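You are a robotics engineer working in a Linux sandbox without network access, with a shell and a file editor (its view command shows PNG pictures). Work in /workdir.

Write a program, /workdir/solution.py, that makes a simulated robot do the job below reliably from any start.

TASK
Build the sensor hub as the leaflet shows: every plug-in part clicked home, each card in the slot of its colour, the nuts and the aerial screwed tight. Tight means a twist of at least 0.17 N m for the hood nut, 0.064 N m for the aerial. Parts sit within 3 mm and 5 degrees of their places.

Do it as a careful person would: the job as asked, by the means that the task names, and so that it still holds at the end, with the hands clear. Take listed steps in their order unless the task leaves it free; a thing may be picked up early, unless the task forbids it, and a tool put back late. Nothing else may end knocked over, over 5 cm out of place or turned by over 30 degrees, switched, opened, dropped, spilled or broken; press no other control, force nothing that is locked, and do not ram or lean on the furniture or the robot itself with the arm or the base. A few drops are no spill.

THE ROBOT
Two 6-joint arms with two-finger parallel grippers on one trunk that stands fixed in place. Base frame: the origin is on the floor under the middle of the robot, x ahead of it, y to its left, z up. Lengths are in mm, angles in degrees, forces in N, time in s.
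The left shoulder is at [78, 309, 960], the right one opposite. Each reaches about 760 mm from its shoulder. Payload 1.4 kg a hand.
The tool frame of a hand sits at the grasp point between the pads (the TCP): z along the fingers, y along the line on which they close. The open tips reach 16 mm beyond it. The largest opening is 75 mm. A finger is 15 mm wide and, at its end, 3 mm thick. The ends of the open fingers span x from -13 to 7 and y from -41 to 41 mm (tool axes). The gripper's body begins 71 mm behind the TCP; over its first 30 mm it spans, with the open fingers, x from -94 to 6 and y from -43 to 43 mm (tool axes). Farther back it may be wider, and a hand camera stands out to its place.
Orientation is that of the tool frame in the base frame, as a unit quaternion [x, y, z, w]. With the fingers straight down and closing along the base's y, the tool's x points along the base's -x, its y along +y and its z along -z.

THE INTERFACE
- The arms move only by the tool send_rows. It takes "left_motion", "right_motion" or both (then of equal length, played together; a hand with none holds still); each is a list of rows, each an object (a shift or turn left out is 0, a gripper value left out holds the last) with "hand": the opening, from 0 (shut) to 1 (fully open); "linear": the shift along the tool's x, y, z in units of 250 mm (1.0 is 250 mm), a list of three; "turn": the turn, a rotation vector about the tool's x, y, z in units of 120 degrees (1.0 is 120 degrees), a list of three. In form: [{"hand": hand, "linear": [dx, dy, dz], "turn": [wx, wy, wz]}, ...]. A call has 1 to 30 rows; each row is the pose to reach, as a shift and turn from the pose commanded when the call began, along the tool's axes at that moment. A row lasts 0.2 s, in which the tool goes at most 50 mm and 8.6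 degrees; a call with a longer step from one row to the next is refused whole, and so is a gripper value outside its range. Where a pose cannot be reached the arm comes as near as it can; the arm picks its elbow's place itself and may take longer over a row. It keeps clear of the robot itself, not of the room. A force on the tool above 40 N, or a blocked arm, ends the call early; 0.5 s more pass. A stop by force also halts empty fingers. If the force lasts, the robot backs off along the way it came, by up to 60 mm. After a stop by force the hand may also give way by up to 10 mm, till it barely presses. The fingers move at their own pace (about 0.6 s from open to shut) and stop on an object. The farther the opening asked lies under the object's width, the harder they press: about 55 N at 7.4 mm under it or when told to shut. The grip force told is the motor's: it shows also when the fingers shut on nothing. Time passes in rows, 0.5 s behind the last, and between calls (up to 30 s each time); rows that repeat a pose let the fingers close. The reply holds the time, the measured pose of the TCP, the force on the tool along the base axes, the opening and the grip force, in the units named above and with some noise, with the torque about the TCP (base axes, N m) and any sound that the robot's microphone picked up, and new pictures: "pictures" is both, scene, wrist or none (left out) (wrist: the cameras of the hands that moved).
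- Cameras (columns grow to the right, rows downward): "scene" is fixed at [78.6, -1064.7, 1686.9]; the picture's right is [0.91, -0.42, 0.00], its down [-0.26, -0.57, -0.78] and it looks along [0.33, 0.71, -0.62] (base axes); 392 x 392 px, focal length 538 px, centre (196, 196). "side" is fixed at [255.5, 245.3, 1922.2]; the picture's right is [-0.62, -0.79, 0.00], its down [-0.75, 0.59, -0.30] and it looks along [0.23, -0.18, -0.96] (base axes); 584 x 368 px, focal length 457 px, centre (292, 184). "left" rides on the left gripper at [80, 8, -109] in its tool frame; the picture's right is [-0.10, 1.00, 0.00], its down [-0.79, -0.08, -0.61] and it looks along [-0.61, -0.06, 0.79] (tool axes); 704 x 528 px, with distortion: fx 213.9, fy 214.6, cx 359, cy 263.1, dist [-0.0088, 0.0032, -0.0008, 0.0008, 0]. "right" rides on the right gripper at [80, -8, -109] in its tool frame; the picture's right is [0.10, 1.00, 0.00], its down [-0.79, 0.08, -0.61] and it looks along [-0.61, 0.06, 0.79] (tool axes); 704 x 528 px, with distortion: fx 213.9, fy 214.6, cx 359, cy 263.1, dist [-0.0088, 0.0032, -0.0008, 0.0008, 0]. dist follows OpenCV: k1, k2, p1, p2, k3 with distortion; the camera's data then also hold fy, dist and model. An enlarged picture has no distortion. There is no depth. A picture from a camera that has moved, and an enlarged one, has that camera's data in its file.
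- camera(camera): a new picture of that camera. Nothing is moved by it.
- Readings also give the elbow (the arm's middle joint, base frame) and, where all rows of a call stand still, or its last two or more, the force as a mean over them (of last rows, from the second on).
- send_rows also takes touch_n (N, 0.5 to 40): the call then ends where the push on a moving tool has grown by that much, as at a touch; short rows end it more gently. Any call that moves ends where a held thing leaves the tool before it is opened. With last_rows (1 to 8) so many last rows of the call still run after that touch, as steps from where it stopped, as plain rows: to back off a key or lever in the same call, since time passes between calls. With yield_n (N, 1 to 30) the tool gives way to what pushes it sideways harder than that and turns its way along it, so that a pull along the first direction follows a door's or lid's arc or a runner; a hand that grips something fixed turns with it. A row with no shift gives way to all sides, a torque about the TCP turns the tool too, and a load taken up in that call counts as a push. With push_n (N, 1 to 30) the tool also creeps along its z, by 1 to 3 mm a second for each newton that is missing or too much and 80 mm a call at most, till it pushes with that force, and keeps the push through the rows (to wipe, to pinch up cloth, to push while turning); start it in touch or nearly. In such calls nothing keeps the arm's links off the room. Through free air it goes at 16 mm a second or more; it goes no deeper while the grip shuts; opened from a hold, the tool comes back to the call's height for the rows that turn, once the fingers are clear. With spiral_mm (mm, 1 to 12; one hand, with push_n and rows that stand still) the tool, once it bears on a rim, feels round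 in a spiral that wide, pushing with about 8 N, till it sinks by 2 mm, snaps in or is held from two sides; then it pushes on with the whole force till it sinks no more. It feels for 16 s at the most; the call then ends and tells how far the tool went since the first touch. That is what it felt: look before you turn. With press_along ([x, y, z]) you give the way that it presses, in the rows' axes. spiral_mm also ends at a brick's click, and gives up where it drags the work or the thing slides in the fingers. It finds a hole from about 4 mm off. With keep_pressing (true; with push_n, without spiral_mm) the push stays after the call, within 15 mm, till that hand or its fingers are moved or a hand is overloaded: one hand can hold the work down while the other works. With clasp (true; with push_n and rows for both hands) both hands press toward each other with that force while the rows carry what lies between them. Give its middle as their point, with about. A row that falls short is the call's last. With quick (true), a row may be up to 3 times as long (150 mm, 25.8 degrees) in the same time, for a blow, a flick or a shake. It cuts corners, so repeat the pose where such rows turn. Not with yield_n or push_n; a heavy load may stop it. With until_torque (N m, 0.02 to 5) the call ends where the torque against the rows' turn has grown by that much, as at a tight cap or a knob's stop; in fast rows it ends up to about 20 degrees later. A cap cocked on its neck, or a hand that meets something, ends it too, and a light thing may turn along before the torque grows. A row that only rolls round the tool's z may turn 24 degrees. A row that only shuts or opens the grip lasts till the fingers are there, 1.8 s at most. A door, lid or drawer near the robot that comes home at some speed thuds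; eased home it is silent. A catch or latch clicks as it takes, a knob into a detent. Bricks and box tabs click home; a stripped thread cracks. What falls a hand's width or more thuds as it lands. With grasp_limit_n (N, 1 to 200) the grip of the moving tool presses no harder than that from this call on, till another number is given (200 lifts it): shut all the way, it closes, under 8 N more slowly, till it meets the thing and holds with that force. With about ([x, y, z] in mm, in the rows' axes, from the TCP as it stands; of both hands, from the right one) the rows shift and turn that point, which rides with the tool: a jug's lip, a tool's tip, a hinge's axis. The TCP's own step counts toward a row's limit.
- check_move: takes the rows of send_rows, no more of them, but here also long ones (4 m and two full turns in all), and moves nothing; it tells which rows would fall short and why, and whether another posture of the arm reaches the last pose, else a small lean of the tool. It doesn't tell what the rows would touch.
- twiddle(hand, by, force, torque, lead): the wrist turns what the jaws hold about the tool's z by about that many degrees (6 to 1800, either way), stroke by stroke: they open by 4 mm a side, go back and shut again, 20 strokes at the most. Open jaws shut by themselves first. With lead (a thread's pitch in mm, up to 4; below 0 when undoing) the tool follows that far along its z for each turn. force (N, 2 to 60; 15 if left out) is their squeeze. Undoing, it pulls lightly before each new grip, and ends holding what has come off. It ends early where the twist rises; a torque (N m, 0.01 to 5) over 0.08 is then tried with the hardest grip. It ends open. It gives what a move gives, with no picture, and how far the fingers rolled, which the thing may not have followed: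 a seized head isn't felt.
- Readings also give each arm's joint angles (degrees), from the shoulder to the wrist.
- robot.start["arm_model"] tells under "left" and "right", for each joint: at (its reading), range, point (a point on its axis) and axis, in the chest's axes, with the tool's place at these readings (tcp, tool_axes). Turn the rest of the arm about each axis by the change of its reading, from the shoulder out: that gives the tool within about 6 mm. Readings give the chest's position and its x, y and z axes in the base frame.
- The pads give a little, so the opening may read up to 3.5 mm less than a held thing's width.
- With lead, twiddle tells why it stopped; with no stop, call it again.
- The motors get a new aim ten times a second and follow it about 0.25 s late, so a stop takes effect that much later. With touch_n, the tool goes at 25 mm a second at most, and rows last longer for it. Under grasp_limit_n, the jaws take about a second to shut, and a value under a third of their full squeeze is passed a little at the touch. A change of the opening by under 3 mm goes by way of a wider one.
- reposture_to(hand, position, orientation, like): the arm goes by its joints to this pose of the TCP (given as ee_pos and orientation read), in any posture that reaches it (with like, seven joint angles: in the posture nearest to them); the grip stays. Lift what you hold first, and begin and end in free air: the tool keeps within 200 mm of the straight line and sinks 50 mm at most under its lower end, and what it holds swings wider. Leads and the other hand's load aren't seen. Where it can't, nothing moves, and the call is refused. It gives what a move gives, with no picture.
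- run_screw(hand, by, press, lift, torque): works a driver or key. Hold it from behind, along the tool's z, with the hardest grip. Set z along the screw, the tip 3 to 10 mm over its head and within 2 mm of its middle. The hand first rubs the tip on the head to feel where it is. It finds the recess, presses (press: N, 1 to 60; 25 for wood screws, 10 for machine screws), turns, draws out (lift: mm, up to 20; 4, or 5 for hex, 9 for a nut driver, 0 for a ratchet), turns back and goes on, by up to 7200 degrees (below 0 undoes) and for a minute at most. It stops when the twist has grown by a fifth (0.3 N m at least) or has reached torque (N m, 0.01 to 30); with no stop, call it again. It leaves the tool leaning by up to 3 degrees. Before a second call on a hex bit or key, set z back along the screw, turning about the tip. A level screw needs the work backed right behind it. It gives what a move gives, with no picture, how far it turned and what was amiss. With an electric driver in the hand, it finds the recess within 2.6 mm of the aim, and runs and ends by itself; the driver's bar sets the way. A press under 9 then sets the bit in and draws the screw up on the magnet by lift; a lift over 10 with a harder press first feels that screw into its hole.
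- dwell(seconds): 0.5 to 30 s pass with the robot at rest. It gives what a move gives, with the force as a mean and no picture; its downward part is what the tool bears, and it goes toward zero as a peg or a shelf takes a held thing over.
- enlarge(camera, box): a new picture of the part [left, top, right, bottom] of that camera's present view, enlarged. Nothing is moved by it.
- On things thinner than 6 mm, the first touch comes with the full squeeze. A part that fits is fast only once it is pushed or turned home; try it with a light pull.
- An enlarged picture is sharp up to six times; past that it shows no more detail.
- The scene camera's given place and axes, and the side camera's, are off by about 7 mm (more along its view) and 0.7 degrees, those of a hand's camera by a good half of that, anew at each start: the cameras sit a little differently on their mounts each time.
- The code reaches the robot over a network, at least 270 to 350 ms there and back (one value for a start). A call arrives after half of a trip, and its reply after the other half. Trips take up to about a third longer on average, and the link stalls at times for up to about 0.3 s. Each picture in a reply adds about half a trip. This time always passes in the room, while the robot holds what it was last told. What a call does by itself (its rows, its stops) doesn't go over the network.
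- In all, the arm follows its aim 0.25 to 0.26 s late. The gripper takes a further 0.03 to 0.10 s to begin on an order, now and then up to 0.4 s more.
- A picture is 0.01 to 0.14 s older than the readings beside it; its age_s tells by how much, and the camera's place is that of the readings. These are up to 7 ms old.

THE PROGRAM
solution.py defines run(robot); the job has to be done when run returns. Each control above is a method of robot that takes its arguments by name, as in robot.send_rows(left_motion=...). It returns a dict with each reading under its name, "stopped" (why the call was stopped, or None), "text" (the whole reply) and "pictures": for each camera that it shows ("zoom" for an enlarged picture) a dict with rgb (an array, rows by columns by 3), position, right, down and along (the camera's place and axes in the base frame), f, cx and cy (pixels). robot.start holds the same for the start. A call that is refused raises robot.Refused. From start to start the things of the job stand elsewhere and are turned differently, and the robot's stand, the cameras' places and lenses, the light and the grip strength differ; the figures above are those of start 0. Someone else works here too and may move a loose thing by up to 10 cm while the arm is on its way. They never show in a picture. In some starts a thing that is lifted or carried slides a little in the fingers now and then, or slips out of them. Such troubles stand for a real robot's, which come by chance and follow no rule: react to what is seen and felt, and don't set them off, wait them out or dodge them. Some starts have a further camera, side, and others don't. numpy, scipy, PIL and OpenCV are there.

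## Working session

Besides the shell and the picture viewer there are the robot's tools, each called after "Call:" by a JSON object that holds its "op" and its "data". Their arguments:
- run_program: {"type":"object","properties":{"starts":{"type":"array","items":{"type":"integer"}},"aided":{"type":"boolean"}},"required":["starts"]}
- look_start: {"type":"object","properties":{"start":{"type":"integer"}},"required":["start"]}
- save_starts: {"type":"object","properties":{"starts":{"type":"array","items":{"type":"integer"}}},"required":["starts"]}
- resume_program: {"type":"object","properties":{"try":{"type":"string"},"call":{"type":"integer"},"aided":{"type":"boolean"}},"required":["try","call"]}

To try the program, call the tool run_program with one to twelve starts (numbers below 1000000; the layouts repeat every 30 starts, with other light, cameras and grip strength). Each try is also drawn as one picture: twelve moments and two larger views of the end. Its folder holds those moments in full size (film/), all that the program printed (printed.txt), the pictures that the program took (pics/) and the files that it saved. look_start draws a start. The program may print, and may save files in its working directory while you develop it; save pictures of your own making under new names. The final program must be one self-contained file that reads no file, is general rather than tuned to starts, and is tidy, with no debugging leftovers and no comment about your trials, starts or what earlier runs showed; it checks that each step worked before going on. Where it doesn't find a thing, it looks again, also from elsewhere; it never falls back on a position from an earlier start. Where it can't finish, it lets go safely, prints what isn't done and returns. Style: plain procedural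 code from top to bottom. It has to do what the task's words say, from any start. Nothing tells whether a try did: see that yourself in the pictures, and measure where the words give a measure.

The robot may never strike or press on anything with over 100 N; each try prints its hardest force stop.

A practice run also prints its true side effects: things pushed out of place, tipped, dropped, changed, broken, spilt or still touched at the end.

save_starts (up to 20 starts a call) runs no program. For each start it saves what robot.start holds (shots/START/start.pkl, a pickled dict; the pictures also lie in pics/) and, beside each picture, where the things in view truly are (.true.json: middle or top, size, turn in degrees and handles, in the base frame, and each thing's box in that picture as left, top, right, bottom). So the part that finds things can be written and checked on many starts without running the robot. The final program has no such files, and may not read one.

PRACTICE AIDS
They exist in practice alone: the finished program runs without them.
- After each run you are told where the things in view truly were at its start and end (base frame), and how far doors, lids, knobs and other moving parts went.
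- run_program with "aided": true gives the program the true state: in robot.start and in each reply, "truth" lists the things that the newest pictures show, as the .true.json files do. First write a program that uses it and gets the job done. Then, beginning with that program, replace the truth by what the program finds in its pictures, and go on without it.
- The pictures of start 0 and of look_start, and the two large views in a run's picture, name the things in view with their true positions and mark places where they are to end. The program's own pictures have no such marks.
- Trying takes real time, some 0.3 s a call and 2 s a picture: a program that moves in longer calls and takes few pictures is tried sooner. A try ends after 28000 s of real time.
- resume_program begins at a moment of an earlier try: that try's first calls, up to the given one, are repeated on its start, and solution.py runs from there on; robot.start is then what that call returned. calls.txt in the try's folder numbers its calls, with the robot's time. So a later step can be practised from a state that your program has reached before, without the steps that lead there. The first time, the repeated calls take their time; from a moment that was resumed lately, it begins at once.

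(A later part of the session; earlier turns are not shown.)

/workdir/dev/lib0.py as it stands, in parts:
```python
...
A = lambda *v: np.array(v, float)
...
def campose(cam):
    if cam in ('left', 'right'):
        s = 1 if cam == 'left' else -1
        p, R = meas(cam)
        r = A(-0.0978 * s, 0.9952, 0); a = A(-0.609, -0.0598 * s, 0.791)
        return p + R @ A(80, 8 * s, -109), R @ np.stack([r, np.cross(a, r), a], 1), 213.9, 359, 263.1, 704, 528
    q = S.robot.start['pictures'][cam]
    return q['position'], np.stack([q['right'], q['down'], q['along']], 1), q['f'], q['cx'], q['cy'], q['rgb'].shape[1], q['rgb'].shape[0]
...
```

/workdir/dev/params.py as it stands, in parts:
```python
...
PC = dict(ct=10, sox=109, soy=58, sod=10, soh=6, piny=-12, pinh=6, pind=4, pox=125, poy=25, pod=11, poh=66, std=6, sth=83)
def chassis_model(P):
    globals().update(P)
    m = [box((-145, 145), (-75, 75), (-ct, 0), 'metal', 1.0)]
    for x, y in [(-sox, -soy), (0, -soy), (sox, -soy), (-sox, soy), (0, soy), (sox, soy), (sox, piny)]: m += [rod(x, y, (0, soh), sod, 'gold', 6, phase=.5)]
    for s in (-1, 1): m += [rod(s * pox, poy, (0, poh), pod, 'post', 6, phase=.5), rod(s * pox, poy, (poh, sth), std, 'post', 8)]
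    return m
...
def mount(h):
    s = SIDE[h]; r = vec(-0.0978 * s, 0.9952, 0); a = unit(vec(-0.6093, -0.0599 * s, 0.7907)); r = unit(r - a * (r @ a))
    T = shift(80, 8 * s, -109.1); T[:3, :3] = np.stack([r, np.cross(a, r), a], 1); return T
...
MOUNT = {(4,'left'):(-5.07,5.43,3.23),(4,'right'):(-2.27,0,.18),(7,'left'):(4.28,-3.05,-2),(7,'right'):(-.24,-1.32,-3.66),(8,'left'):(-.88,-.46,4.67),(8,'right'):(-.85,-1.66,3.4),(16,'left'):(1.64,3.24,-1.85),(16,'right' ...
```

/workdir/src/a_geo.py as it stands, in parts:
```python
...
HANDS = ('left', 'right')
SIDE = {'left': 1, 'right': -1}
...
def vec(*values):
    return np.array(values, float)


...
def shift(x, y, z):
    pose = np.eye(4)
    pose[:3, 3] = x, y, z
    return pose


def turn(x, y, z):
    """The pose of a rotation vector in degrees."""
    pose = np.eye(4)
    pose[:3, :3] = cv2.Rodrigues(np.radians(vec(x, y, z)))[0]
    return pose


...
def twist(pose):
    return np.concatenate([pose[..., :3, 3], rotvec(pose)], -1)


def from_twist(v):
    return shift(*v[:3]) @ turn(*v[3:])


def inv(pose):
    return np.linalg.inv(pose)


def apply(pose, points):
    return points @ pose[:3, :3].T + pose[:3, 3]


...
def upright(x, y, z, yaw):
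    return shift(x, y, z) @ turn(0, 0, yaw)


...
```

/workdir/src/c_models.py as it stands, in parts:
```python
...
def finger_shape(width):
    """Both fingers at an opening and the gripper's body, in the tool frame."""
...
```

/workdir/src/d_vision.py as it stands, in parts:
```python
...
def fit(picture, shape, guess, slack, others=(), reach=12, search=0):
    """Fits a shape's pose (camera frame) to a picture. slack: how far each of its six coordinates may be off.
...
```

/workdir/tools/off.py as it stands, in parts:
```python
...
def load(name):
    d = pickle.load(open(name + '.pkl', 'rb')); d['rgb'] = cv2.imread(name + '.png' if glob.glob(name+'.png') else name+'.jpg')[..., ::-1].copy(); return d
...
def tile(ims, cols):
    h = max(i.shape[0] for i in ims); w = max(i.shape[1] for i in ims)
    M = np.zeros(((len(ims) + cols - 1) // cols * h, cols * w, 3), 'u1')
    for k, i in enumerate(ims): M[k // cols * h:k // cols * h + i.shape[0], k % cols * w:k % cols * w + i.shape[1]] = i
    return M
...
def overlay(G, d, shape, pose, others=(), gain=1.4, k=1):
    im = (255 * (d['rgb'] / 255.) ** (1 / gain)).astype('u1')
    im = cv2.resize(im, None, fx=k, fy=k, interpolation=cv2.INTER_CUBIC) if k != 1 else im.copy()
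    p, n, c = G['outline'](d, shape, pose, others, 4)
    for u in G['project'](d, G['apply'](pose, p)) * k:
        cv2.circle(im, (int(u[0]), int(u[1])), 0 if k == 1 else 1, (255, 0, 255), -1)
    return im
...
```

View /workdir/v/a.png

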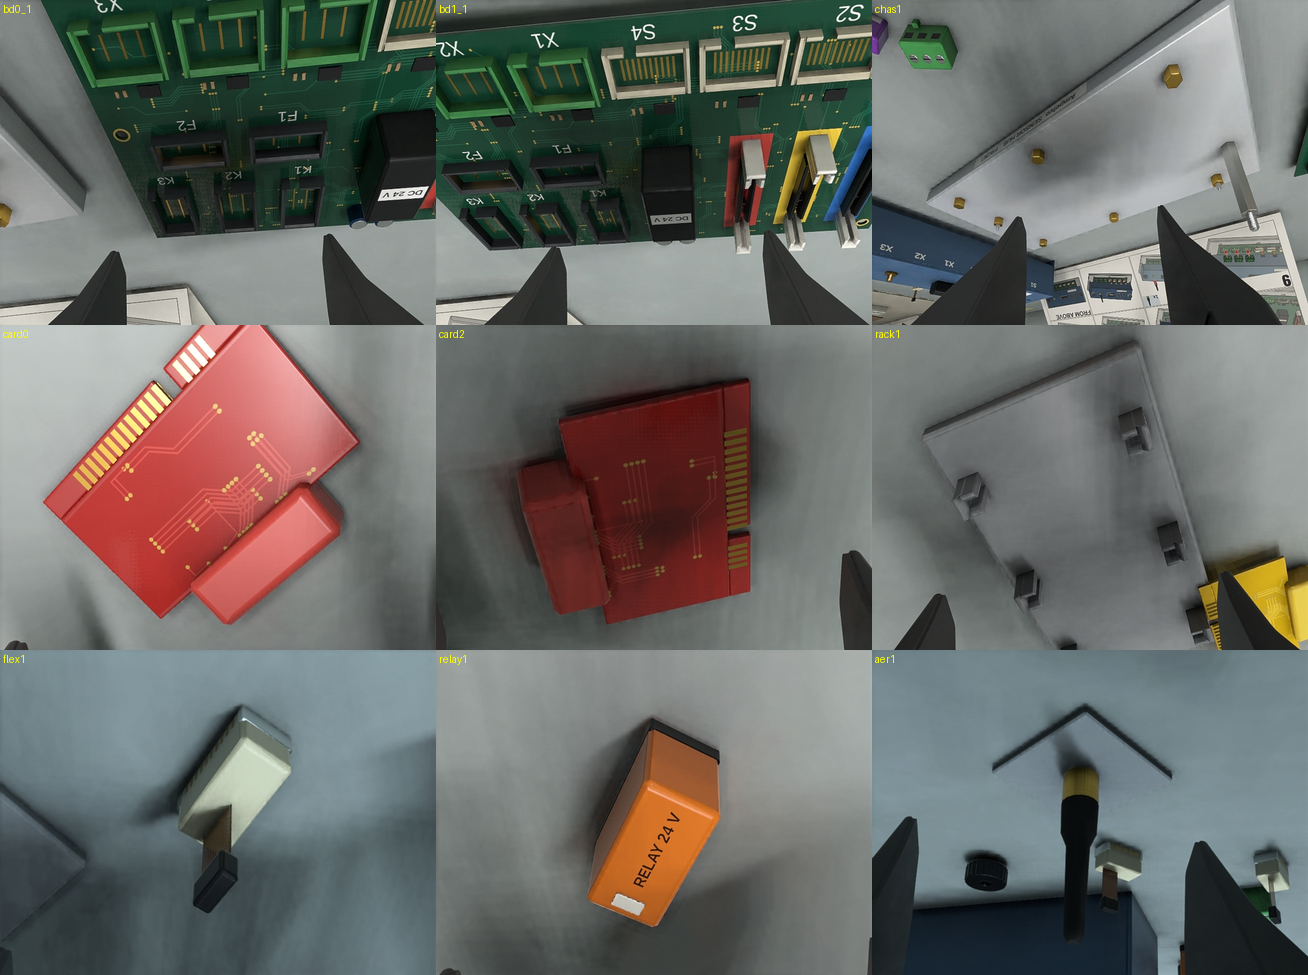

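```bash
mkdir -p /workdir/ana; cd /workdir; cat > ana/cal1.py <<'EOF'
import sys; sys.path.insert(0,'/workdir/tools'); from off import *
exec(src('src/a_geo.py','src/c_models.py','src/d_vision.py','dev/params.py')); G=globals()
import time
PC.update(ct=7.4, sod=8.7, soh=8, pod=11.3, poh=63, sth=80, std=6, poy=24)
CH=chassis_model(PC)
TR={4:(490,103,-88),7:(480,40,-90),8:(522,-16,91),16:(462,80,-80)}
def toolpose(r,h):
    T=np.eye(4); T[:3,:3]=Rot.from_quat(r[h+'_orientation']).as_matrix(); T[:3,3]=r[h+'_ee_pos']; return T
st=int(sys.argv[1]); res={}
for h in HANDS:
    M=shift(*MOUNT[st,h])@mount(h)
    W=upright(TR[st][0],TR[st][1],752.5,TR[st][2]); ims=[]
    corr=np.eye(4); good=[]
    for it in range(2):
      ims=[]
      for i in range(16):
        d=load(f'runs/006_start{st}/cal_{h}{i:02d}'); C=campose(d); T=toolpose(d['r'],h)
        # zoom cam relative to nominal cam
        rel=inv(T@mount(h))@C
        fing=[(finger_shape(75), inv(M@rel))]
        if it==1 and good: corr=from_twist(np.median([g for g in good],0))
        guess=inv(T@corr@M@rel)@W
        pose,sh,info=fit(d,CH,guess,(25,25,25,5,5,5),fing,reach=24,search=90 if it==0 else 40)
        pose,sh,info=fit(d,CH,pose,(25,25,25,5,5,5),fing,reach=12)
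        E=inv(T)@W@inv(pose)@inv(M@rel)
        if it==0 and sh>.7: good.append(twist(E))
        if it==1:
            print(st,h,i,'%.2f'%sh,twist(E),np.array(d['r'][h+'_joint angles']).round(0))
            res[h,i]=dict(pose=rel@pose,info=info,share=sh,T=T,q=d['r'][h+'_joint angles'],cmd=d['cmd'][h],r=d['r'])
            ims.append(cv2.resize(overlay(G,d,CH,pose,fing),None,fx=.5,fy=.5,interpolation=cv2.INTER_AREA))
    out(f'cal{st}{h}',tile(ims,4))
pickle.dump(res,open(f'ana/cal{st}.pkl','wb'))
EOF
export OMP_NUM_THREADS=1 OPENBLAS_NUM_THREADS=1; (python3 ana/cal1.py 4; python3 ana/cal1.py 7) > /tmp/a.txt & (python3 ana/cal1.py 8; python3 ana/cal1.py 16) > /tmp/b.txt; wait; head -32 /tmp/a.txt; cut -c1-70 /tmp/a.txt | tail -32 | awk '{print $4}' | xargs;  awk '{print $4}' /tmp/b.txt | xargs
```

```text
4 left 0 0.91 [  7.71 -12.83  -9.27  -0.59   0.72  -1.66] [ 24.  38.   0.  52.  81.  83. -71.]
4 left 1 0.71 [18.35 -9.65 -4.9   1.07 -0.54 -1.94] [ 31.  23.   0.  99.  43. 110.  38.]
4 left 2 0.73 [ 17.47 -17.4   -2.25  -1.38  -1.96  -1.12] [  1.  10.   0. 117.  33.  70. -60.]
4 left 3 0.72 [ 17.23 -14.24  -7.27  -0.97  -1.47  -1.39] [  6.  16.   0. 105.  36.  76. -48.]
4 left 4 0.79 [12.7  -9.83 -4.09  1.04  0.92 -2.21] [ 26.  38.   0.  72.  72. 111.  90.]
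4 left 5 0.79 [22.6  -8.32 -5.61  0.44  0.38 -2.77] [ 54.  41.   0.  71.  79. 135. 102.]
4 left 6 0.91 [ 11.99 -12.    -4.22  -0.92  -0.76  -1.55] [ 14.  47.   0.  58.  81.  81. -81.]
4 left 7 0.89 [ 12.01 -11.92  -4.28  -0.54  -0.45  -1.49] [ 13.  48.   0.  55.  77.  76. -97.]
4 left 8 0.86 [ 9.53 -8.78 -4.86  1.37  0.39 -1.79] [17. 45.  0. 58. 72. 89. 58.]
4 left 9 0.86 [ 13.7  -19.62  -9.59  -1.45  -0.67  -1.29] [  7.  13.   0.  96.  54.  73. -55.]
4 left 10 0.88 [ 14.15 -12.81  -2.95   0.92  -0.64  -1.87] [31. 40.  0. 57. 81. 89. 40.]
4 left 11 0.87 [ 15.31 -10.87  -3.56   1.56  -0.27  -1.69] [34. 35.  0. 63. 82. 91. 48.]
4 left 12 0.86 [16.22 -8.04 -3.66  0.8   0.84 -2.18] [ 48.  41.   0.  60.  84. 113. 109.]
4 left 13 0.91 [ 12.55 -15.03  -3.61  -0.43  -0.94  -1.44] [ 19.  30.   0.  76.  64.  82. -34.]
4 left 14 0.87 [ 13.06 -12.6   -6.94  -1.13  -0.75  -0.86] [  3.  35.   0.  76.  65.  54. -79.]
4 left 15 0.68 [ 13.49 -19.05 -15.02  -1.64  -0.45  -0.52] [  1.  15.   0. 113.  23.  50. -55.]
4 right 0 0.69 [ 5.13  1.86 -0.11  1.58 -1.12 -3.87] [ 33.  27.   0. 102.   9.  67. -19.]
4 right 1 0.86 [ 6.93  5.8   1.8   1.12 -2.12 -3.03] [41. 45.  0. 58. 61. 90.  6.]
4 right 2 0.85 [ 3.07  5.81  2.33  1.72 -1.36 -3.45] [ 39.  44.   0.  60.  50.  84. -18.]
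4 right 3 0.77 [12.39  6.96  3.53  1.41 -2.92 -4.25] [ 46.  22.   0. 104.  13.  87.   2.]
4 right 4 0.57 [23.92 12.66 19.21  1.55 -5.73 -0.85] [ 56.  40.   0.  68.  56. 121.  59.]
4 right 5 0.84 [13.14 -3.24  1.34 -2.05 -0.98 -3.55] [40. 58.  0. 38. 66. 86. 69.]
4 right 6 0.88 [ 8.28  6.43  0.49  0.66 -2.17 -2.68] [42. 59.  0. 34. 68. 99. 13.]
4 right 7 0.82 [10.75  6.97 -1.42  0.84 -2.26 -2.66] [43. 28.  0. 86. 46. 99. 19.]
4 right 8 0.79 [ 7.08 -0.94 -0.24  2.31 -0.27 -4.28] [ 17.  37.   0.  66.  66.  58. -61.]
4 right 9 0.74 [ 8.48 -1.69 -0.16  2.68 -0.31 -3.64] [ 22.  35.   0.  80.  53.  69. -61.]
4 right 10 0.73 [ 7.99  5.29 -3.27  1.91 -1.77 -3.74] [ 36.  14.   0. 117.  10.  78. -11.]
4 right 11 0.92 [ 7.47  4.7   1.44  0.88 -2.05 -3.37] [36. 46.  0. 49. 68. 83.  8.]
4 right 12 0.87 [ 8.24  4.82  2.03  1.06 -2.08 -2.99] [38. 35.  0. 76. 57. 85.  9.]
4 right 13 0.82 [16.3   8.33  4.34 -0.39 -2.53 -2.61] [ 54.  49.   0.  50.  72. 100.  46.]
4 right 14 0.80 [13.12 10.82 -2.31  0.25 -2.1  -2.72] [ 47.  45.   0.  54.  59. 107.  30.]
4 right 15 0.75 [ 7.19  0.03  0.86  2.5  -0.31 -4.34] [ 21.  39.   0.  64.  70.  58. -56.]
0.91 0.89 0.92 0.86 0.85 0.93 0.86 0.79 0.92 0.89 0.83 0.74 0.84 0.91 0.78 0.88 0.77 0.90 0.76 0.78 0.91 0.72 0.89 0.89 0.75 0.69 0.75 0.77 0.75 0.79 0.82 0.89
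0.73 0.87 0.54 0.67 0.88 0.88 0.89 0.89 0.91 0.78 0.92 0.89 0.81 0.75 0.86 0.62 0.71 0.85 0.71 0.82 0.71 0.84 0.82 0.81 0.92 0.77 0.83 0.70 0.88 0.76 0.82 0.79 0.90 0.87 0.83 0.81 0.86 0.81 0.85 0.73 0.92 0.82 0.86 0.89 0.90 0.78 0.68 0.91 0.90 0.82 0.81 0.84 0.86 0.79 0.76 0.90 0.88 0.90 0.88 0.84 0.80 0.75 0.84 0.77
```

```bash
cd /workdir; cat > ana/cal2.py <<'EOF'
import sys; sys.path.insert(0,'/workdir/tools'); from off import *
exec(src('src/a_geo.py','src/c_models.py','src/d_vision.py','dev/params.py')); G=globals()
TR={4:(490,103,-88),7:(480,40,-90),8:(522,-16,91),16:(462,80,-80)}
def chain(h,q):
    s=SIDE[h]; fr=[]
    T=shift(60,300*s,960); fr.append((T,vec(0,0,-s))); T=T@turn(0,0,-s*q[0])@shift(20,0,0)
    fr.append((T,vec(0,1,0))); T=T@turn(0,q[1],0)@shift(0,0,264)
    fr.append((T,vec(0,1,0))); T=T@turn(0,q[2]-90,0)@shift(245,0,60)
    fr.append((T,vec(0,1,0))); T=T@turn(0,q[3],0)@shift(74-WOFF,0,0)
    T=T@shift(WOFF,0,0)
    fr.append((T,vec(0,0,s))); T=T@turn(0,0,s*(q[4]-90))
    fr.append((T,vec(-s,0,0))); T=T@turn(-s*q[5],0,0)@turn(0,90,0)@shift(44,0,166.3)
    P=np.array([f[0][:3,3] for f in fr]); Ax=np.array([f[0][:3,:3]@f[1] for f in fr])
    return T,P,Ax
WOFF=0
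def gravity(h,q):
    T,P,Ax=chain(h,q)
    ms=[(1.0,(P[1]+P[2])/2+0.2*(P[2]-P[1]),1),(0.9,(P[2]+P[3])/2,2),(0.45,(P[3]+P[4])/2,3),(0.4,P[4],4),(0.8,apply(T,vec(-35,0,-95)),5)]
    tau=np.zeros(6)
    for m,c,last in ms:
        for j in range(last+1): tau[j]+=Ax[j]@np.cross((c-P[j])/1000,vec(0,0,-9.81*m))
    return tau
def data(st):
    res=pickle.load(open(f'ana/cal{st}.pkl','rb')); D=[]
    for (h,i),v in res.items():
        q=np.array(v['q'])[[0,1,3,4,5,6]]
        prev=np.array(res[h,i-1]['q'])[[0,1,3,4,5,6]] if i else q
        if v['share']<.68: continue
        D.append(dict(h=h,i=i,q=q,T=v['T'],pose=v['pose'],info=v['info'],tau=gravity(h,q),dq=np.tanh((q-prev)/1.),ch=chain(h,q)))
    return D
def basis(d,feats):
    cols=[]
    for name,js in feats:
        for j in js:
            v=np.zeros(6); v[j]={'off':1,'tau':d['tau'][j]/(1,8,4,1,.5,.3)[j],'sg':np.tanh(d['tau'][j]/.05),'dq':d['dq'][j],'sin':np.sin(np.radians(d['q'][j])),'cos':np.cos(np.radians(d['q'][j])),'lin':(d['q'][j]-(30,35,70,55,90,0)[j])/60}[name]; cols.append(v)
    return np.array(cols).T
def solve(st,feats,extra=(),verbose=True,sig=None):
    D=data(st); n=sum(len(js) for _,js in feats); m=n+6+6
    def model(x,d):
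        p=x[6+m*(d['h']=='right'):][:m]
        dq=basis(d,feats)@p[:n]
        T=d['T']@inv(d['ch'][0])@chain(d['h'],d['q']+dq)[0]
        if 'base' in extra: B=shift(60,300*SIDE[d['h']],960); T=B@from_twist(p[n+6:n+12])@inv(B)@T
        M=shift(*MOUNT[st,d['h']])@mount(d['h'])@from_twist(p[n:n+6])
        W=upright(TR[st][0]+x[0],TR[st][1]+x[1],752.5+x[2],TR[st][2]+x[3])
        return T@M,W
    Ls=[np.linalg.cholesky(np.linalg.inv(np.linalg.inv(d['info']+1e-6*np.eye(6))+np.diag([.3,.3,.3,.05,.05,.05])**2)).T for d in D]
    pr=np.r_[1/.4,1/.4,1/2,1/.4,1,1,np.tile(np.r_[np.ones(n)/2,[1/1.5]*3,[1/.5]*3,[1/3]*3,[1]*3],2)]
    def res(x):
        r=[]
        for d,L in zip(D,Ls):
            C,W=model(x,d); r.append(L@twist(inv(d['pose'])@inv(C)@W))
        return np.r_[np.concatenate(r),pr*x]
    s=least_squares(res,np.zeros(6+2*m),loss='soft_l1',f_scale=2,max_nfev=8); x=s.x
    for k,h in enumerate(HANDS):
        e=np.array([twist(inv(d['pose'])@inv(model(x,d)[0])@model(x,d)[1]) for d in D if d['h']==h])
        p=x[6+m*k:][:m]; o=0; txt=''
        for name,js in feats: txt+=f' {name} {p[o:o+len(js)]}'; o+=len(js)
        print(st,h[0],'rms',np.sqrt((e**2).mean(0)),(txt+f' cam {p[n:n+6]}'+(f' base {p[n+6:]}' if extra else '')) if verbose else '')
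    print('   cost %.1f'%s.cost,x[:4]); return s,D
ALL=range(6)
if __name__=='__main__':
  for feats,extra in [([('off',ALL)],()),([('off',ALL),('tau',[1,2,3,4,5])],()),([('off',ALL),('tau',[1,2,3,4,5]),('dq',ALL)],())]:
    for st in map(int,sys.argv[1:]): solve(st,feats,extra)
EOF
export OMP_NUM_THREADS=1 OPENBLAS_NUM_THREADS=1; python3 ana/cal2.py 4 7 > /tmp/a.txt & python3 ana/cal2.py 8 16 > /tmp/b.txt; wait; cat /tmp/a.txt /tmp/b.txt
```

```text
4 l rms [3.51 2.97 2.46 1.29 1.23 0.27]  off [-1.03 -1.73  1.23 -0.73 -1.09  2.04] cam [-1.99 -1.95 -3.46  1.53 -2.09  1.02]
4 r rms [3.3  1.82 1.88 1.62 0.28 0.18]  off [ 0.45 -0.72  1.05 -1.95 -0.05 -0.39] cam [ 0.58 -1.76 -2.44  0.87 -0.01 -1.68]
   cost 1601.6 [ 3.15  0.58  0.87 -0.85]
7 l rms [2.1  1.85 1.22 0.45 0.54 0.21]  off [ 0.08  0.66  0.18 -1.02  0.34  0.48] cam [ 0.07  0.18  0.42 -1.15  1.04  0.08]
7 r rms [2.41 1.26 1.56 1.36 0.44 0.35]  off [-0.57  0.69  0.79 -0.44 -1.42  2.47] cam [ 0.42 -0.44 -0.39  0.15 -0.27  1.73]
   cost 900.4 [0.47 0.29 0.47 0.8 ]
4 l rms [1.82 1.89 2.91 1.4  1.54 0.21]  off [-0.6  -1.34  0.55 -0.89 -0.91  2.24] tau [-0.49  0.67  0.51  1.92 -0.01] cam [-1.88 -1.89 -3.14  1.41 -1.8   0.73]
4 r rms [2.27 1.42 2.14 1.56 0.44 0.2 ]  off [ 0.48 -1.45  0.48 -2.23 -0.29 -0.49] tau [ 0.16  0.97 -0.24  1.67 -0.03] cam [ 0.58 -1.81 -2.26  0.92  0.01 -1.8 ]
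   cost 1456.9 [ 2.9   0.54  0.69 -0.64]
7 l rms [3.11 2.48 1.47 0.55 0.48 0.22]  off [-0.04  0.36 -0.12 -0.94  0.18  0.54] tau [ 0.23 -0.1   0.05 -0.05  0.01] cam [ 0.02  0.07  0.27 -0.73  0.86 -0.04]
7 r rms [2.44 1.47 1.72 1.35 0.49 0.35]  off [-0.52  0.32  0.3  -0.36 -1.33  2.27] tau [ 0.32  0.43 -0.07  0.28 -0.  ] cam [ 0.27 -0.21 -0.17 -0.04 -0.32  1.88]
   cost 1062.0 [0.16 0.12 0.3  0.93]
4 l rms [4.42 2.65 2.94 1.66 0.72 0.51]  off [-0.62 -0.81  0.55 -0.32 -0.91  1.04] tau [-0.64  0.69  0.38  1.08  0.02] dq [ 1.08  0.55  0.45 -0.1   0.3   0.76] cam [-0.9  -0.62 -1.08  0.79 -1.45 -0.05]
4 r rms [3.45 1.42 2.28 2.25 0.49 0.16]  off [ 0.61 -0.75  0.13 -1.16 -0.22 -0.53] tau [0.01 0.37 0.06 1.05 0.02] dq [-0.    0.07  0.04 -0.03 -0.05  0.16] cam [ 0.2  -0.9  -1.18  1.05 -0.25 -1.24]
   cost 1769.6 [ 1.35  0.27  0.34 -0.92]
7 l rms [2.75 2.31 1.03 0.58 0.43 0.22]  off [-0.04  0.37 -0.15 -0.97  0.12  0.52] tau [ 0.34 -0.15 -0.02  0.01  0.  ] dq [-0.26  0.07  0.11 -0.13 -0.12  0.01] cam [ 0.04  0.04  0.22 -0.69  0.97  0.02]
7 r rms [2.58 1.38 1.61 1.22 0.51 0.36]  off [-0.48  0.26  0.29 -0.29 -1.27  2.22] tau [ 0.37  0.42 -0.14  0.23 -0.  ] dq [0.17 0.03 0.24 0.18 0.15 0.16] cam [ 0.24 -0.19 -0.14 -0.11 -0.4   1.84]
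   cost 951.1 [0.17 0.11 0.28 0.95]
8 l rms [1.94 2.23 2.37 1.03 0.57 0.23]  off [-0.14 -0.05  0.19  1.93  1.39 -1.41] cam [ 0.5  -0.07 -2.77  0.5   0.27  0.35]
8 r rms [2.17 1.98 1.66 1.09 0.35 0.33]  off [-0.56  0.13  0.32  1.12 -0.66 -3.09] cam [-0.26 -0.59 -3.46 -0.08  0.86 -1.93]
   cost 855.5 [-0.3  -0.03 -0.98  0.31]
16 l rms [1.05 1.68 0.86 0.66 0.64 0.28]  off [ 0.9   0.23  0.37 -0.69  1.02 -0.98] cam [-0.53  0.24  0.17  0.19 -1.15  1.71]
16 r rms [2.17 2.33 2.43 0.24 0.76 0.22]  off [-0.45  1.69  0.42  0.99  1.35  0.8 ] cam [-0.06  0.96  1.44 -0.96 -0.47  0.57]
   cost 897.5 [-0.68 -0.44  0.19 -0.59]
8 l rms [2.16 2.83 3.41 1.52 0.6  0.27]  off [-0.61 -0.42  0.45  1.02  1.29 -1.4 ] tau [-0.36  0.63  0.53  0.3  -0.01] cam [ 0.19 -0.03 -0.37  0.57 -0.24  1.03]
8 r rms [2.37 2.2  3.43 1.04 0.67 0.32]  off [-0.12 -0.12  0.35  0.6   0.08 -2.27] tau [-0.33  0.49  0.35  0.35  0.  ] cam [-0.15 -0.11 -0.34  0.15  0.87 -1.75]
   cost 1226.0 [ 0.03 -0.06 -0.19 -0.15]
16 l rms [1.06 1.05 0.91 0.73 0.65 0.3 ]  off [ 0.9   0.26  0.01 -0.77  1.04 -0.94] tau [-0.02  0.22  0.69  0.21 -0.02] cam [-0.49  0.19  0.22  0.15 -1.12  1.6 ]
16 r rms [2.68 1.76 1.8  0.34 0.67 0.19]  off [-0.49  1.86  0.06  0.48  1.47  0.67] tau [-0.07  0.11  0.82 -0.98 -0.01] cam [-0.08  0.8   1.33 -0.75 -0.38  0.56]
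   cost 787.1 [-0.65 -0.4   0.21 -0.43]
8 l rms [2.99 3.09 2.81 1.29 0.83 0.5 ]  off [-0.47 -0.27  0.46  0.84  1.14 -1.05] tau [-0.37  0.64  0.4   0.1  -0.  ] dq [-0.01  0.11  0.01  0.02  0.04 -0.1 ] cam [ 0.12 -0.02 -0.23  0.45 -0.13  0.89]
8 r rms [3.32 2.42 3.63 1.09 0.76 0.52]  off [ 0.23 -0.14  0.35  0.56  0.37 -1.78] tau [-0.32  0.49  0.29  0.2   0.01] dq [ 0.12 -0.2  -0.08  0.04  0.03 -0.07] cam [-0.08 -0.04 -0.2   0.15  0.69 -1.49]
   cost 1455.4 [ 0.05 -0.06 -0.14 -0.23]
16 l rms [0.99 1.69 1.03 0.93 0.71 0.29]  off [ 0.94  0.32  0.06 -0.64  1.07 -0.71] tau [-0.02  0.2   0.55  0.66 -0.03] dq [-0.05 -0.13 -0.17 -0.17  0.04 -0.14] cam [-0.57  0.24  0.14 -0.02 -1.14  1.52]
16 r rms [2.26 1.67 1.89 0.28 0.64 0.15]  off [-0.54  1.63  0.05  0.46  1.29  0.69] tau [ 0.08  0.18  0.57 -0.76 -0.04] dq [-0.31 -0.24 -0.16 -0.06 -0.09 -0.28] cam [ 0.01  0.63  1.08 -0.63 -0.39  0.38]
   cost 802.6 [-0.43 -0.28  0.2  -0.39]
```

View /workdir/v/cal4right.png

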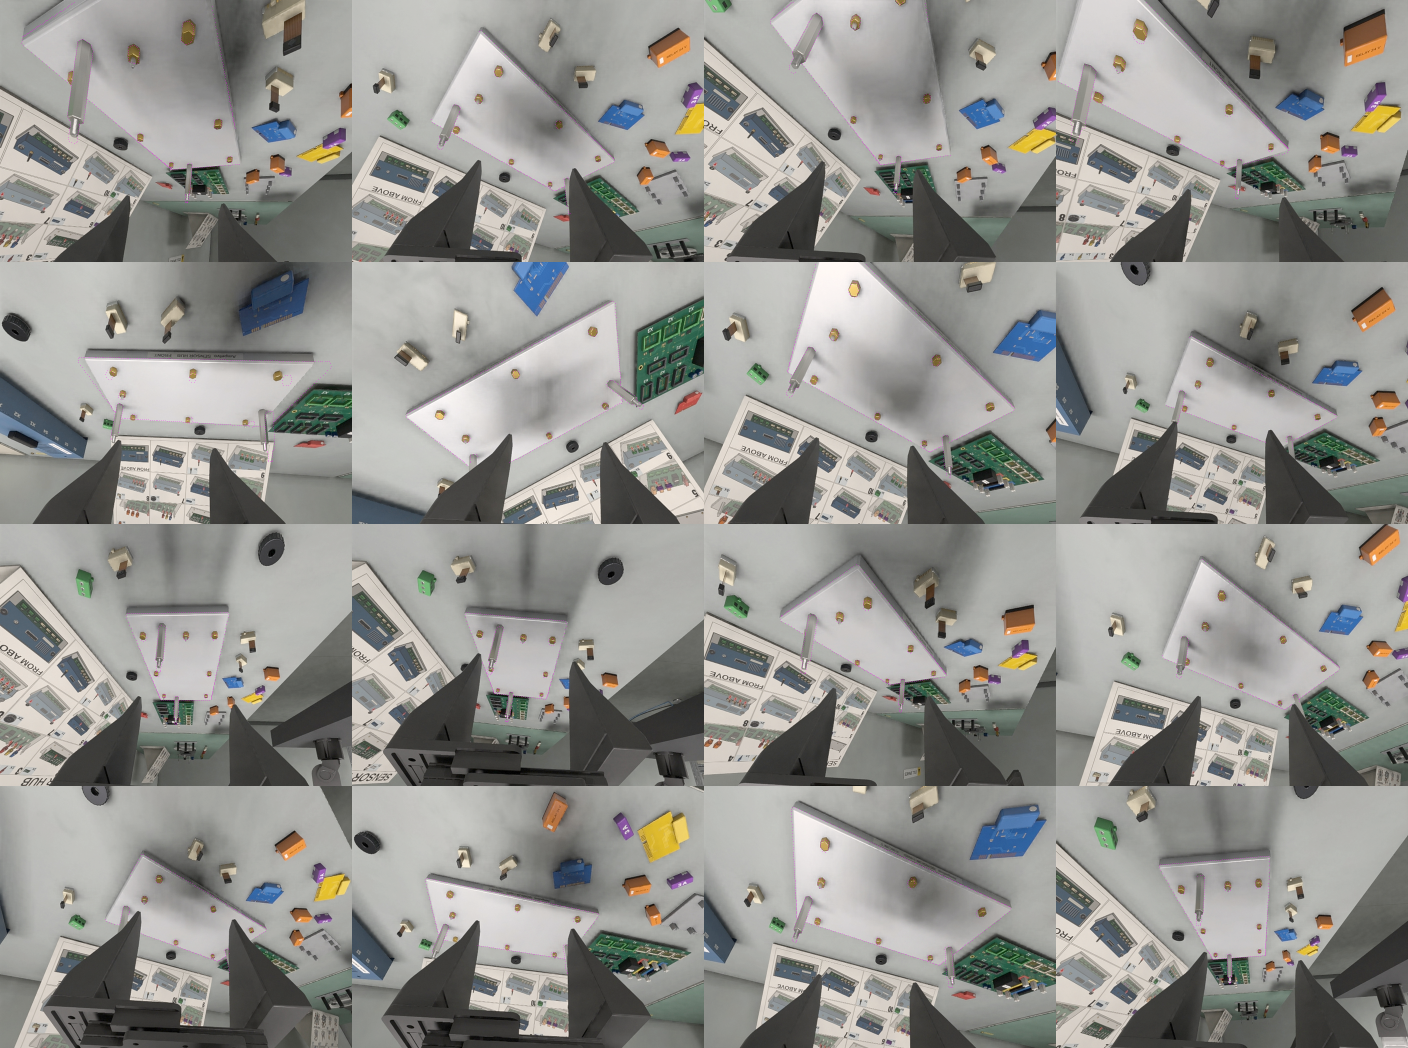

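```bash
cd /workdir; cat > ana/cal3.py <<'EOF'
import sys; sys.argv=sys.argv[:1]+sys.argv[1:]
exec(open('/workdir/ana/cal2.py').read().split("def solve")[0])
def adj(T):
    R,p=T[:3,:3],T[:3,3]; K=np.cross(np.eye(3),p); A=np.zeros((6,6)); A[:3,:3]=R; A[3:,3:]=R; A[:3,3:]=K@R*np.pi/180; return A
def solve(st,feats,extra=(),verbose=True,D=None,sp=None):
    D=D or data(st); n=sum(len(js) for _,js in feats); m=n+12
    def model(x,d):
        p=x[6+m*(d['h']=='right'):][:m]
        dq=basis(d,feats)@p[:n]; ch=chain(d['h'],d['q']+dq)
        T=d['T']@inv(d['ch'][0])@ch[0]
        B=shift(60,300*SIDE[d['h']],960); T=B@from_twist(p[n+6:n+12])@inv(B)@T
        M=shift(*MOUNT[st,d['h']])@mount(d['h'])@from_twist(p[n:n+6])
        W=upright(TR[st][0]+x[0],TR[st][1]+x[1],752.5+x[2],TR[st][2]+x[3])
        J=np.zeros((6,len(x))); o=6+m*(d['h']=='right'); iW=inv(W)
        Jq=np.array([np.r_[np.cross(P,a)*np.pi/180,a] for P,a in zip(ch[1],ch[2])]).T
        J[:,o:o+n]=-adj(iW)@Jq@basis(d,feats); J[:,o+n:o+n+6]=-adj(iW@T@M); J[:,o+n+6:o+m]=-adj(iW@B)
        J[:3,:3]=iW[:3,:3]; J[5,3]=1
        return twist(inv(d['pose'])@inv(T@M)@W),J
    Ws=[np.linalg.inv(np.linalg.inv(d['info']+1e-6*np.eye(6))+np.diag([.3,.3,.3,.05,.05,.05])**2) for d in D]
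    b=3 if 'base' in extra else 1e-3
    pr=1/np.r_[.4,.4,2,.4,1,1,np.tile(np.r_[np.ones(n)*2,[1.5]*3,[.5]*3,[b]*3,[b/3]*3],2)]**2
    x=np.zeros(6+2*m)
    for it in range(8):
        H=np.diag(pr); g=pr*x; es=[]; chi=[]
        for d,Wt in zip(D,Ws):
            e,J=model(x,d); c=e@Wt@e; w=1/(1+c/30) if it>1 else 1; H+=w*J.T@Wt@J; g+=w*J.T@Wt@e; es.append(e); chi.append(c)
        x-=np.linalg.solve(H,g)
    es=np.array(es); chi=np.array(chi)
    for k,h in enumerate(HANDS):
        sel=np.array([d['h']==h for d in D]); e=es[sel]
        p=x[6+m*k:][:m]; o=0; txt=''
        for name,js in feats: txt+=f' {name} {p[o:o+len(js)]}'; o+=len(js)
        if verbose: print(st,h[0],'chi %.1f'%np.median(chi[sel]),'med',1.48*np.median(np.abs(e),0),(txt+f' cam {p[n:n+6]}'+(f' base {p[n+6:]}' if extra else '')))
    ev=(30*np.log(1+chi/30)).sum()+x@(pr*x)
    if verbose: print('   cost %.1f'%ev,x[:4])
    return ev,ev+np.linalg.slogdet(H)[1]-np.log(pr).sum(),x,es,chi,D
ALL=range(6)
if __name__=='__main__':
  DD={st:data(st) for st in TR}
  for feats,extra in [([('off',ALL)],()),([('off',ALL),('tau',[1,2,3,4])],())]:
    for st in TR: solve(st,feats,extra,D=DD[st])
  base=[('off',ALL),('tau',[1,2,3,4])]
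  for f,e in [([],()),([],('base',))]+[([(k,ALL)],()) for k in ('dq','sg','lin')]+[([('sin',ALL),('cos',ALL)],())]+[([(k,[j])],()) for k in ('dq','sg','lin') for j in ALL]:
    print(f,e,np.sum([solve(st,base+f,e,False,DD[st])[:2] for st in TR],0))
EOF
export OMP_NUM_THREADS=1 OPENBLAS_NUM_THREADS=1; time python3 ana/cal3.py
```

```text
4 l chi 43.3 med [1.64 1.44 1.32 0.59 0.48 0.16]  off [-0.51 -1.22  1.78 -1.77 -0.88  2.96] cam [ -7.77  -2.52 -13.44   0.2   -0.89   1.32]
4 r chi 66.9 med [2.32 1.36 1.66 0.23 0.3  0.2 ]  off [ 0.64 -0.39  0.52 -2.1   0.44 -2.09] cam [ 2.55 -5.   -8.76  0.   -0.27 -0.99]
   cost 1209.1 [3.05 0.51 5.42 0.19]
7 l chi 43.7 med [1.13 0.88 1.02 0.52 0.36 0.19]  off [ 0.11 -0.17  0.83 -1.27  0.42 -0.54] cam [ 3.41  4.35  2.82 -0.73  0.83 -0.43]
7 r chi 40.8 med [1.33 0.81 1.16 0.31 0.32 0.17]  off [-1.02  0.29  0.9  -0.7  -1.53  4.58] cam [ 3.29 -3.3  -2.02 -0.32  0.21 -0.49]
   cost 953.0 [ 2.65  0.15  4.58 -0.09]
8 l chi 57.8 med [1.29 1.57 2.97 0.86 0.44 0.19]  off [ 0.34  1.15 -0.29  1.9   1.63 -1.44] cam [ 1.24  1.42 -9.57 -0.22  0.59  0.2 ]
8 r chi 49.6 med [1.67 1.25 1.52 0.79 0.31 0.18]  off [-0.32  0.64  0.51  0.65 -0.59 -3.95] cam [ 2.3   1.6  -7.2  -0.26 -0.04 -0.96]
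   cost 1133.8 [-1.36  0.19 -1.86  0.13]
16 l chi 42.7 med [1.06 0.75 1.11 0.5  0.51 0.33]  off [ 0.92 -0.47  0.92 -0.92  0.98 -2.51] cam [-3.21  5.72 -1.64  0.54 -0.44  0.89]
16 r chi 41.8 med [1.11 1.64 1.29 0.43 0.43 0.21]  off [-0.65  0.19  0.91  1.63  1.12  1.69] cam [ 0.17  4.77  7.41 -0.11 -0.3  -0.23]
   cost 964.4 [-1.42 -0.55  6.51 -0.99]
4 l chi 44.6 med [1.85 1.59 0.98 0.51 0.54 0.13]  off [-0.47 -2.38  1.89 -1.64 -0.88  2.94] tau [0.68 0.04 0.23 0.22] cam [ -7.79  -2.69 -13.2    0.2   -0.92   1.31]
4 r chi 49.4 med [2.05 1.11 1.05 0.27 0.37 0.22]  off [ 0.67 -1.78  0.87 -2.19  0.36 -2.01] tau [0.56 0.22 0.05 0.46] cam [ 2.54 -5.04 -7.67  0.04 -0.3  -1.02]
   cost 1160.4 [2.06 0.32 6.58 0.12]
7 l chi 29.8 med [0.8  1.09 0.93 0.45 0.23 0.17]  off [ 0.19 -2.48  1.29 -1.43  0.46 -0.71] tau [ 1.01  0.22  0.32 -0.22] cam [ 4.01  5.4   3.23 -0.43  0.8  -0.63]
7 r chi 42.0 med [1.33 0.82 0.85 0.33 0.32 0.17]  off [-0.94 -0.73  0.98 -0.52 -1.56  4.8 ] tau [ 0.43  0.05  0.06 -0.19] cam [ 3.76 -1.69 -2.56 -0.14  0.18 -0.62]
   cost 821.4 [ 1.15  0.4   8.63 -0.19]
8 l chi 50.0 med [0.82 1.54 1.58 1.01 0.47 0.27]  off [ 0.31  2.18  1.64  2.15  1.66 -1.32] tau [-0.5  -2.    1.03  0.48] cam [ 0.85 -1.26 -8.21 -0.52  0.59  0.3 ]
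8 r chi 44.0 med [1.63 1.13 2.12 0.77 0.3  0.2 ]  off [-0.36  1.13  1.01  0.81 -0.55 -4.14] tau [-0.34 -0.73  0.95  0.44] cam [ 2.04 -1.21 -4.79 -0.38 -0.02 -0.89]
   cost 1036.1 [-0.56  0.16 -3.42  0.22]
16 l chi 33.5 med [1.   0.71 1.24 0.63 0.53 0.33]  off [ 0.83 -0.41 -2.06 -0.88  1.03 -2.35] tau [0.15 2.03 0.24 0.01] cam [-3.23  4.33 -0.98  0.46 -0.4   0.9 ]
16 r chi 40.8 med [1.47 0.85 0.62 0.3  0.32 0.19]  off [-0.61  1.39  0.39  1.76  1.29  1.47] tau [-0.38 -0.35  0.68 -0.2 ] cam [-0.11  3.41  7.53 -0.3  -0.2  -0.09]
   cost 854.5 [-0.19  0.21  4.88 -0.74]
[] () [3872.45 4599.85]
[] ('base',) [3031.4  3874.94]
[('dq', range(0, 6))] () [3416.58 4569.12]
[('sg', range(0, 6))] () [3801.17 4661.47]
[('lin', range(0, 6))] () [3346.86 4294.83]
[('sin', range(0, 6)), ('cos', range(0, 6))] () [3171.23 4272.05]
[('dq', [0])] () [3612.35 4424.25]
[('dq', [1])] () [3817.68 4620.4 ]
[('dq', [2])] () [3831.51 4635.58]
[('dq', [3])] () [3835.23 4635.34]
[('dq', [4])] () [3785.94 4584.09]
[('dq', [5])] () [3844.21 4637.43]
[('sg', [0])] () [3872.45 4599.85]
[('sg', [1])] () [3869.46 4602.32]
[('sg', [2])] () [3870.42 4602.83]
[('sg', [3])] () [3853.63 4614.73]
[('sg', [4])] () [3843.8  4628.19]
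[('sg', [5])] () [3857.94 4616.81]
[('lin', [0])] () [3746.16 4517.85]
[('lin', [1])] () [3864.54 4611.17]
[('lin', [2])] () [3824.81 4593.97]
[('lin', [3])] () [3820.6  4583.04]
[('lin', [4])] () [3823.83 4569.13]
[('lin', [5])] () [3828.73 4615.69]
real	0m40.676s
user	0m40.555s
sys	0m0.108s
```

```bash
cd /workdir; cat > ana/cal4.py <<'EOF'
exec(open('/workdir/ana/cal2.py').read().split("def solve")[0])
def adj(T):
    R,p=T[:3,:3],T[:3,3]; K=np.cross(np.eye(3),p); A=np.zeros((6,6)); A[:3,:3]=R; A[3:,3:]=R; A[:3,3:]=K@R*np.pi/180; return A
def frames(h,q):
    s=SIDE[h]; fr=[]
    T=shift(60,300*s,960); fr.append(T); T=T@turn(0,0,-s*q[0])@shift(20,0,0)
    fr.append(T); T=T@turn(0,q[1],0)@shift(0,0,264)
    fr.append(T); T=T@turn(0,q[2]-90,0)@shift(245,0,60)
    fr.append(T); T=T@turn(0,q[3],0)@shift(74,0,0)
    fr.append(T); T=T@turn(0,0,s*(q[4]-90))
    fr.append(T); T=T@turn(-s*q[5],0,0)@turn(0,90,0)@shift(44,0,166.3); fr.append(T)
    return fr
def prep(st):
    D=data(st); W=upright(TR[st][0],TR[st][1],752.5,TR[st][2]); 
    for d in D:
        h=d['h']; C=d['T']@shift(*MOUNT[st,h])@mount(h); Wm=C@d['pose']
        d['C']=C; fr=frames(h,d['q']); ch=d['ch']; iW=inv(Wm)
        Jq=-adj(iW)@np.array([np.r_[np.cross(P,a)*np.pi/180,a] for P,a in zip(ch[1],ch[2])]).T
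        g={}
        for name in ('off','tau','sg','dq','sin','cos','lin'):
            for j in range(6): g[f'{name}{j}']=Jq@basis(d,[(name,[j])])
        for k,F in enumerate(fr): g[f'T{k}']=-adj(iW@F)[:,:3]; g[f'R{k}']=-adj(iW@F)[:,3:]
        g['camT']=-adj(iW@C)[:,:3]; g['camR']=-adj(iW@C)[:,3:]
        g['wR']=-adj(iW@shift(*d['T'][:3,3]))[:,3:]
        g['f']=np.r_[-(d['pose'][:3,:3].T@vec(0,0,d['pose'][2,3]*.01)),0,0,0][:,None]
        Jw=np.zeros((6,4)); Jw[:3,:3]=inv(W)[:3,:3]; Jw[5,3]=1
        d['g']=g; d['Jw']=Jw; d['e']=twist(iW@W)
        d['W']=np.linalg.inv(np.linalg.inv(d['info']+1e-6*np.eye(6))+np.diag([.3,.3,.3,.05,.05,.05])**2)
    return D
def solve(D,sig,verbose=False):
    keys=list(sig); size=[D[0]['g'][k].shape[1] for k in keys]; m=sum(size)
    pr=1/np.r_[.4,.4,.7,.4,np.tile(np.repeat([sig[k] for k in keys],size),2)]**2
    J=np.zeros((len(D),6,4+2*m)); E=np.array([d['e'] for d in D]); Wt=np.array([d['W'] for d in D])
    for i,d in enumerate(D): J[i,:,:4]=d['Jw']; o=4+m*(d['h']=='right'); J[i,:,o:o+m]=np.hstack([d['g'][k] for k in keys])
    w=np.ones(len(D))
    for it in range(5):
        WJ=(w[:,None,None]*Wt)@J/4; H=np.diag(pr)+J.reshape(-1,J.shape[2]).T@WJ.reshape(-1,J.shape[2]); x=-np.linalg.solve(H,np.einsum('nij,ni->j',WJ,E))
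        e=E+J@x; chi=np.einsum('ni,nij,nj->n',e,Wt,e)/4; w=1/(1+chi/15)
    if verbose:
        for k,h in enumerate(HANDS):
            sel=np.array([d['h']==h for d in D]); p=x[4+m*k:][:m]
            print(h[0],'chi %.1f'%np.median(chi[sel]*4),'med',1.48*np.median(np.abs(e[sel]),0),' '.join(f'{k}{v.round(1)}' for k,v in zip(keys,np.split(p,np.cumsum(size))) if sig[k]>.05))
    return (15*np.log(1+chi/15)).sum()+x@(pr*x)+np.linalg.slogdet(H)[1]-np.log(pr).sum()
DD={st:prep(st) for st in TR}
sig={**{f'off{j}':1.5 for j in range(6)},'camT':1,'camR':.4}
def tot(s): return sum(solve(D,s) for D in DD.values())
best=tot(sig); print(best)
for r in range(12):
    c=[(tot({**sig,k:v}),k,v) for k in DD[4][0]['g'] for v in ((1,4) if 'T' in k else (.25,1)) if k not in sig]
    c.sort(); print([(round(a),b,v) for a,b,v in c[:5]])
    if c[0][0]>best-4: break
    best=c[0][0]; sig[c[0][1]]=c[0][2]
    for k in sig:
        for f in (.6,1.6):
            t=tot({**sig,k:sig[k]*f})
            if t<best: best=t; sig[k]*=f
print(best,{k:round(v,2) for k,v in sig.items()})
for D in DD.values(): solve(D,sig,True)
EOF
export OMP_NUM_THREADS=1 OPENBLAS_NUM_THREADS=1; time python3 ana/cal4.py
```

```text
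2386.5988362230355
[(1917, 'T6', 4), (2043, 'T5', 4), (2079, 'f', 1), (2139, 'T0', 4), (2178, 'T6', 1)]
[(1714, 'T0', 4), (1722, 'T1', 4), (1727, 'R0', 1), (1762, 'T5', 4), (1762, 'T3', 4)]
[(1547, 'R0', 1), (1585, 'R0', 0.25), (1618, 'wR', 1), (1634, 'dq0', 0.25), (1637, 'wR', 0.25)]
[(1482, 'dq0', 0.25), (1496, 'f', 1), (1502, 'dq0', 1), (1524, 'T1', 4), (1529, 'dq4', 0.25)]
[(1427, 'f', 1), (1448, 'T1', 4), (1453, 'lin0', 1), (1455, 'sin0', 1), (1456, 'lin0', 0.25)]
[(1405, 'T1', 4), (1408, 'lin0', 0.25), (1410, 'cos0', 1), (1410, 'sin0', 0.25), (1412, 'cos0', 0.25)]
[(1401, 'lin0', 0.25), (1402, 'cos0', 0.25), (1402, 'cos0', 1), (1403, 'sin0', 0.25), (1403, 'T5', 1)]
1404.533831477286 {'off0': 0.07, 'off1': 0.07, 'off2': 0.83, 'off3': 1.5, 'off4': 0.9, 'off5': 2.4, 'camT': 0.12, 'camR': 0.4, 'T6': 6.4, 'T0': 6.4, 'R0': 0.6, 'dq0': 0.09, 'f': 1.6, 'T1': 4}
l chi 22.4 med [1.04 1.13 0.93 0.51 0.27 0.17] off0[-0.] off1[-0.] off2[0.8] off3[-1.4] off4[-1.] off5[1.2] camT[-0. -0. -0.] camR[ 0.3 -0.1 -0. ] T6[  7.7 -10.6  -9.1] T0[-7.1  1.  -6.6] R0[ 0.2 -0.9  0.6] dq0[-0.1] f[-1.2] T1[ 1.4 -1.6 -2.6]
r chi 13.4 med [0.85 0.63 0.86 0.2  0.18 0.13] off0[-0.] off1[0.] off2[0.] off3[-2.2] off4[-0.] off5[-2.8] camT[ 0. -0. -0.] camR[ 0.  -0.2 -0.2] T6[ 3.2  0.5 -0.7] T0[-15.9  -1.5  -5.1] R0[-0.8 -0.6 -0.1] dq0[-0.1] f[-2.] T1[ 6.   1.5 -2. ]
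l chi 13.8 med [0.93 0.42 0.61 0.28 0.3  0.11] off0[-0.] off1[0.] off2[0.3] off3[-1.3] off4[0.2] off5[0.5] camT[0. 0. 0.] camR[-0.6  0.1  0. ] T6[-9.9  5.5 -0.3] T0[-5.2  0.9 -6.3] R0[ 0.6 -0.3  0.1] dq0[-0.1] f[-1.6] T1[-0.5 -2.7 -2.5]
r chi 13.7 med [0.75 0.65 0.87 0.31 0.31 0.13] off0[-0.] off1[0.] off2[0.7] off3[-0.3] off4[-1.8] off5[4.3] camT[ 0. -0.  0.] camR[-0.1  0.2  0.3] T6[-2.6  3.1  6.1] T0[-4.3 -6.6 -6.6] R0[-0.6 -0.7 -0.7] dq0[-0.1] f[-2.3] T1[ 3.2  2.4 -2.6]
l chi 14.6 med [0.35 0.73 1.27 0.5  0.26 0.1 ] off0[0.] off1[0.] off2[0.7] off3[2.5] off4[1.4] off5[-1.1] camT[ 0.  0. -0.] camR[-0.7  0.1  0.1] T6[ 2.3  2.2 -5.6] T0[ 3.1 -2.  -1.5] R0[ 0.8 -0.4 -0.2] dq0[-0.1] f[-2.1] T1[ 6.3 -0.2 -0.6]
r chi 19.7 med [0.73 0.76 1.44 0.58 0.2  0.17] off0[-0.] off1[0.] off2[1.] off3[1.] off4[-0.9] off5[-4.2] camT[ 0.  0. -0.] camR[-0.4 -0.1 -0.2] T6[ 1.   2.9 -5.3] T0[ 1.9 -1.7 -4.3] R0[-0.6 -0.8 -0.4] dq0[-0.1] f[-1.6] T1[ 4.4  1.8 -1.7]
l chi 17.7 med [0.52 0.32 0.82 0.67 0.28 0.28] off0[-0.] off1[0.] off2[0.6] off3[-0.6] off4[0.8] off5[-3.4] camT[-0.  0.  0.] camR[0.5 0.  0.2] T6[-4.5 -5.5 -3.2] T0[-3.8 -3.1 -6.1] R0[ 0.3 -0.6  0. ] dq0[-0.1] f[-1.] T1[ 2.7 -3.  -2.4]
r chi 11.0 med [0.72 0.76 0.43 0.2  0.27 0.12] off0[-0.] off1[0.] off2[0.6] off3[2.5] off4[0.9] off5[1.7] camT[-0.  0.  0.] camR[-0.3  0.1  0.2] T6[-8.4 -0.9  4.4] T0[ 4.5 -4.8 -7.9] R0[-0.6 -0.9 -0.2] dq0[-0.1] f[-1.] T1[ 5.2  3.  -3.1]
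real	0m6.123s
user	0m6.037s
sys	0m0.084s
```

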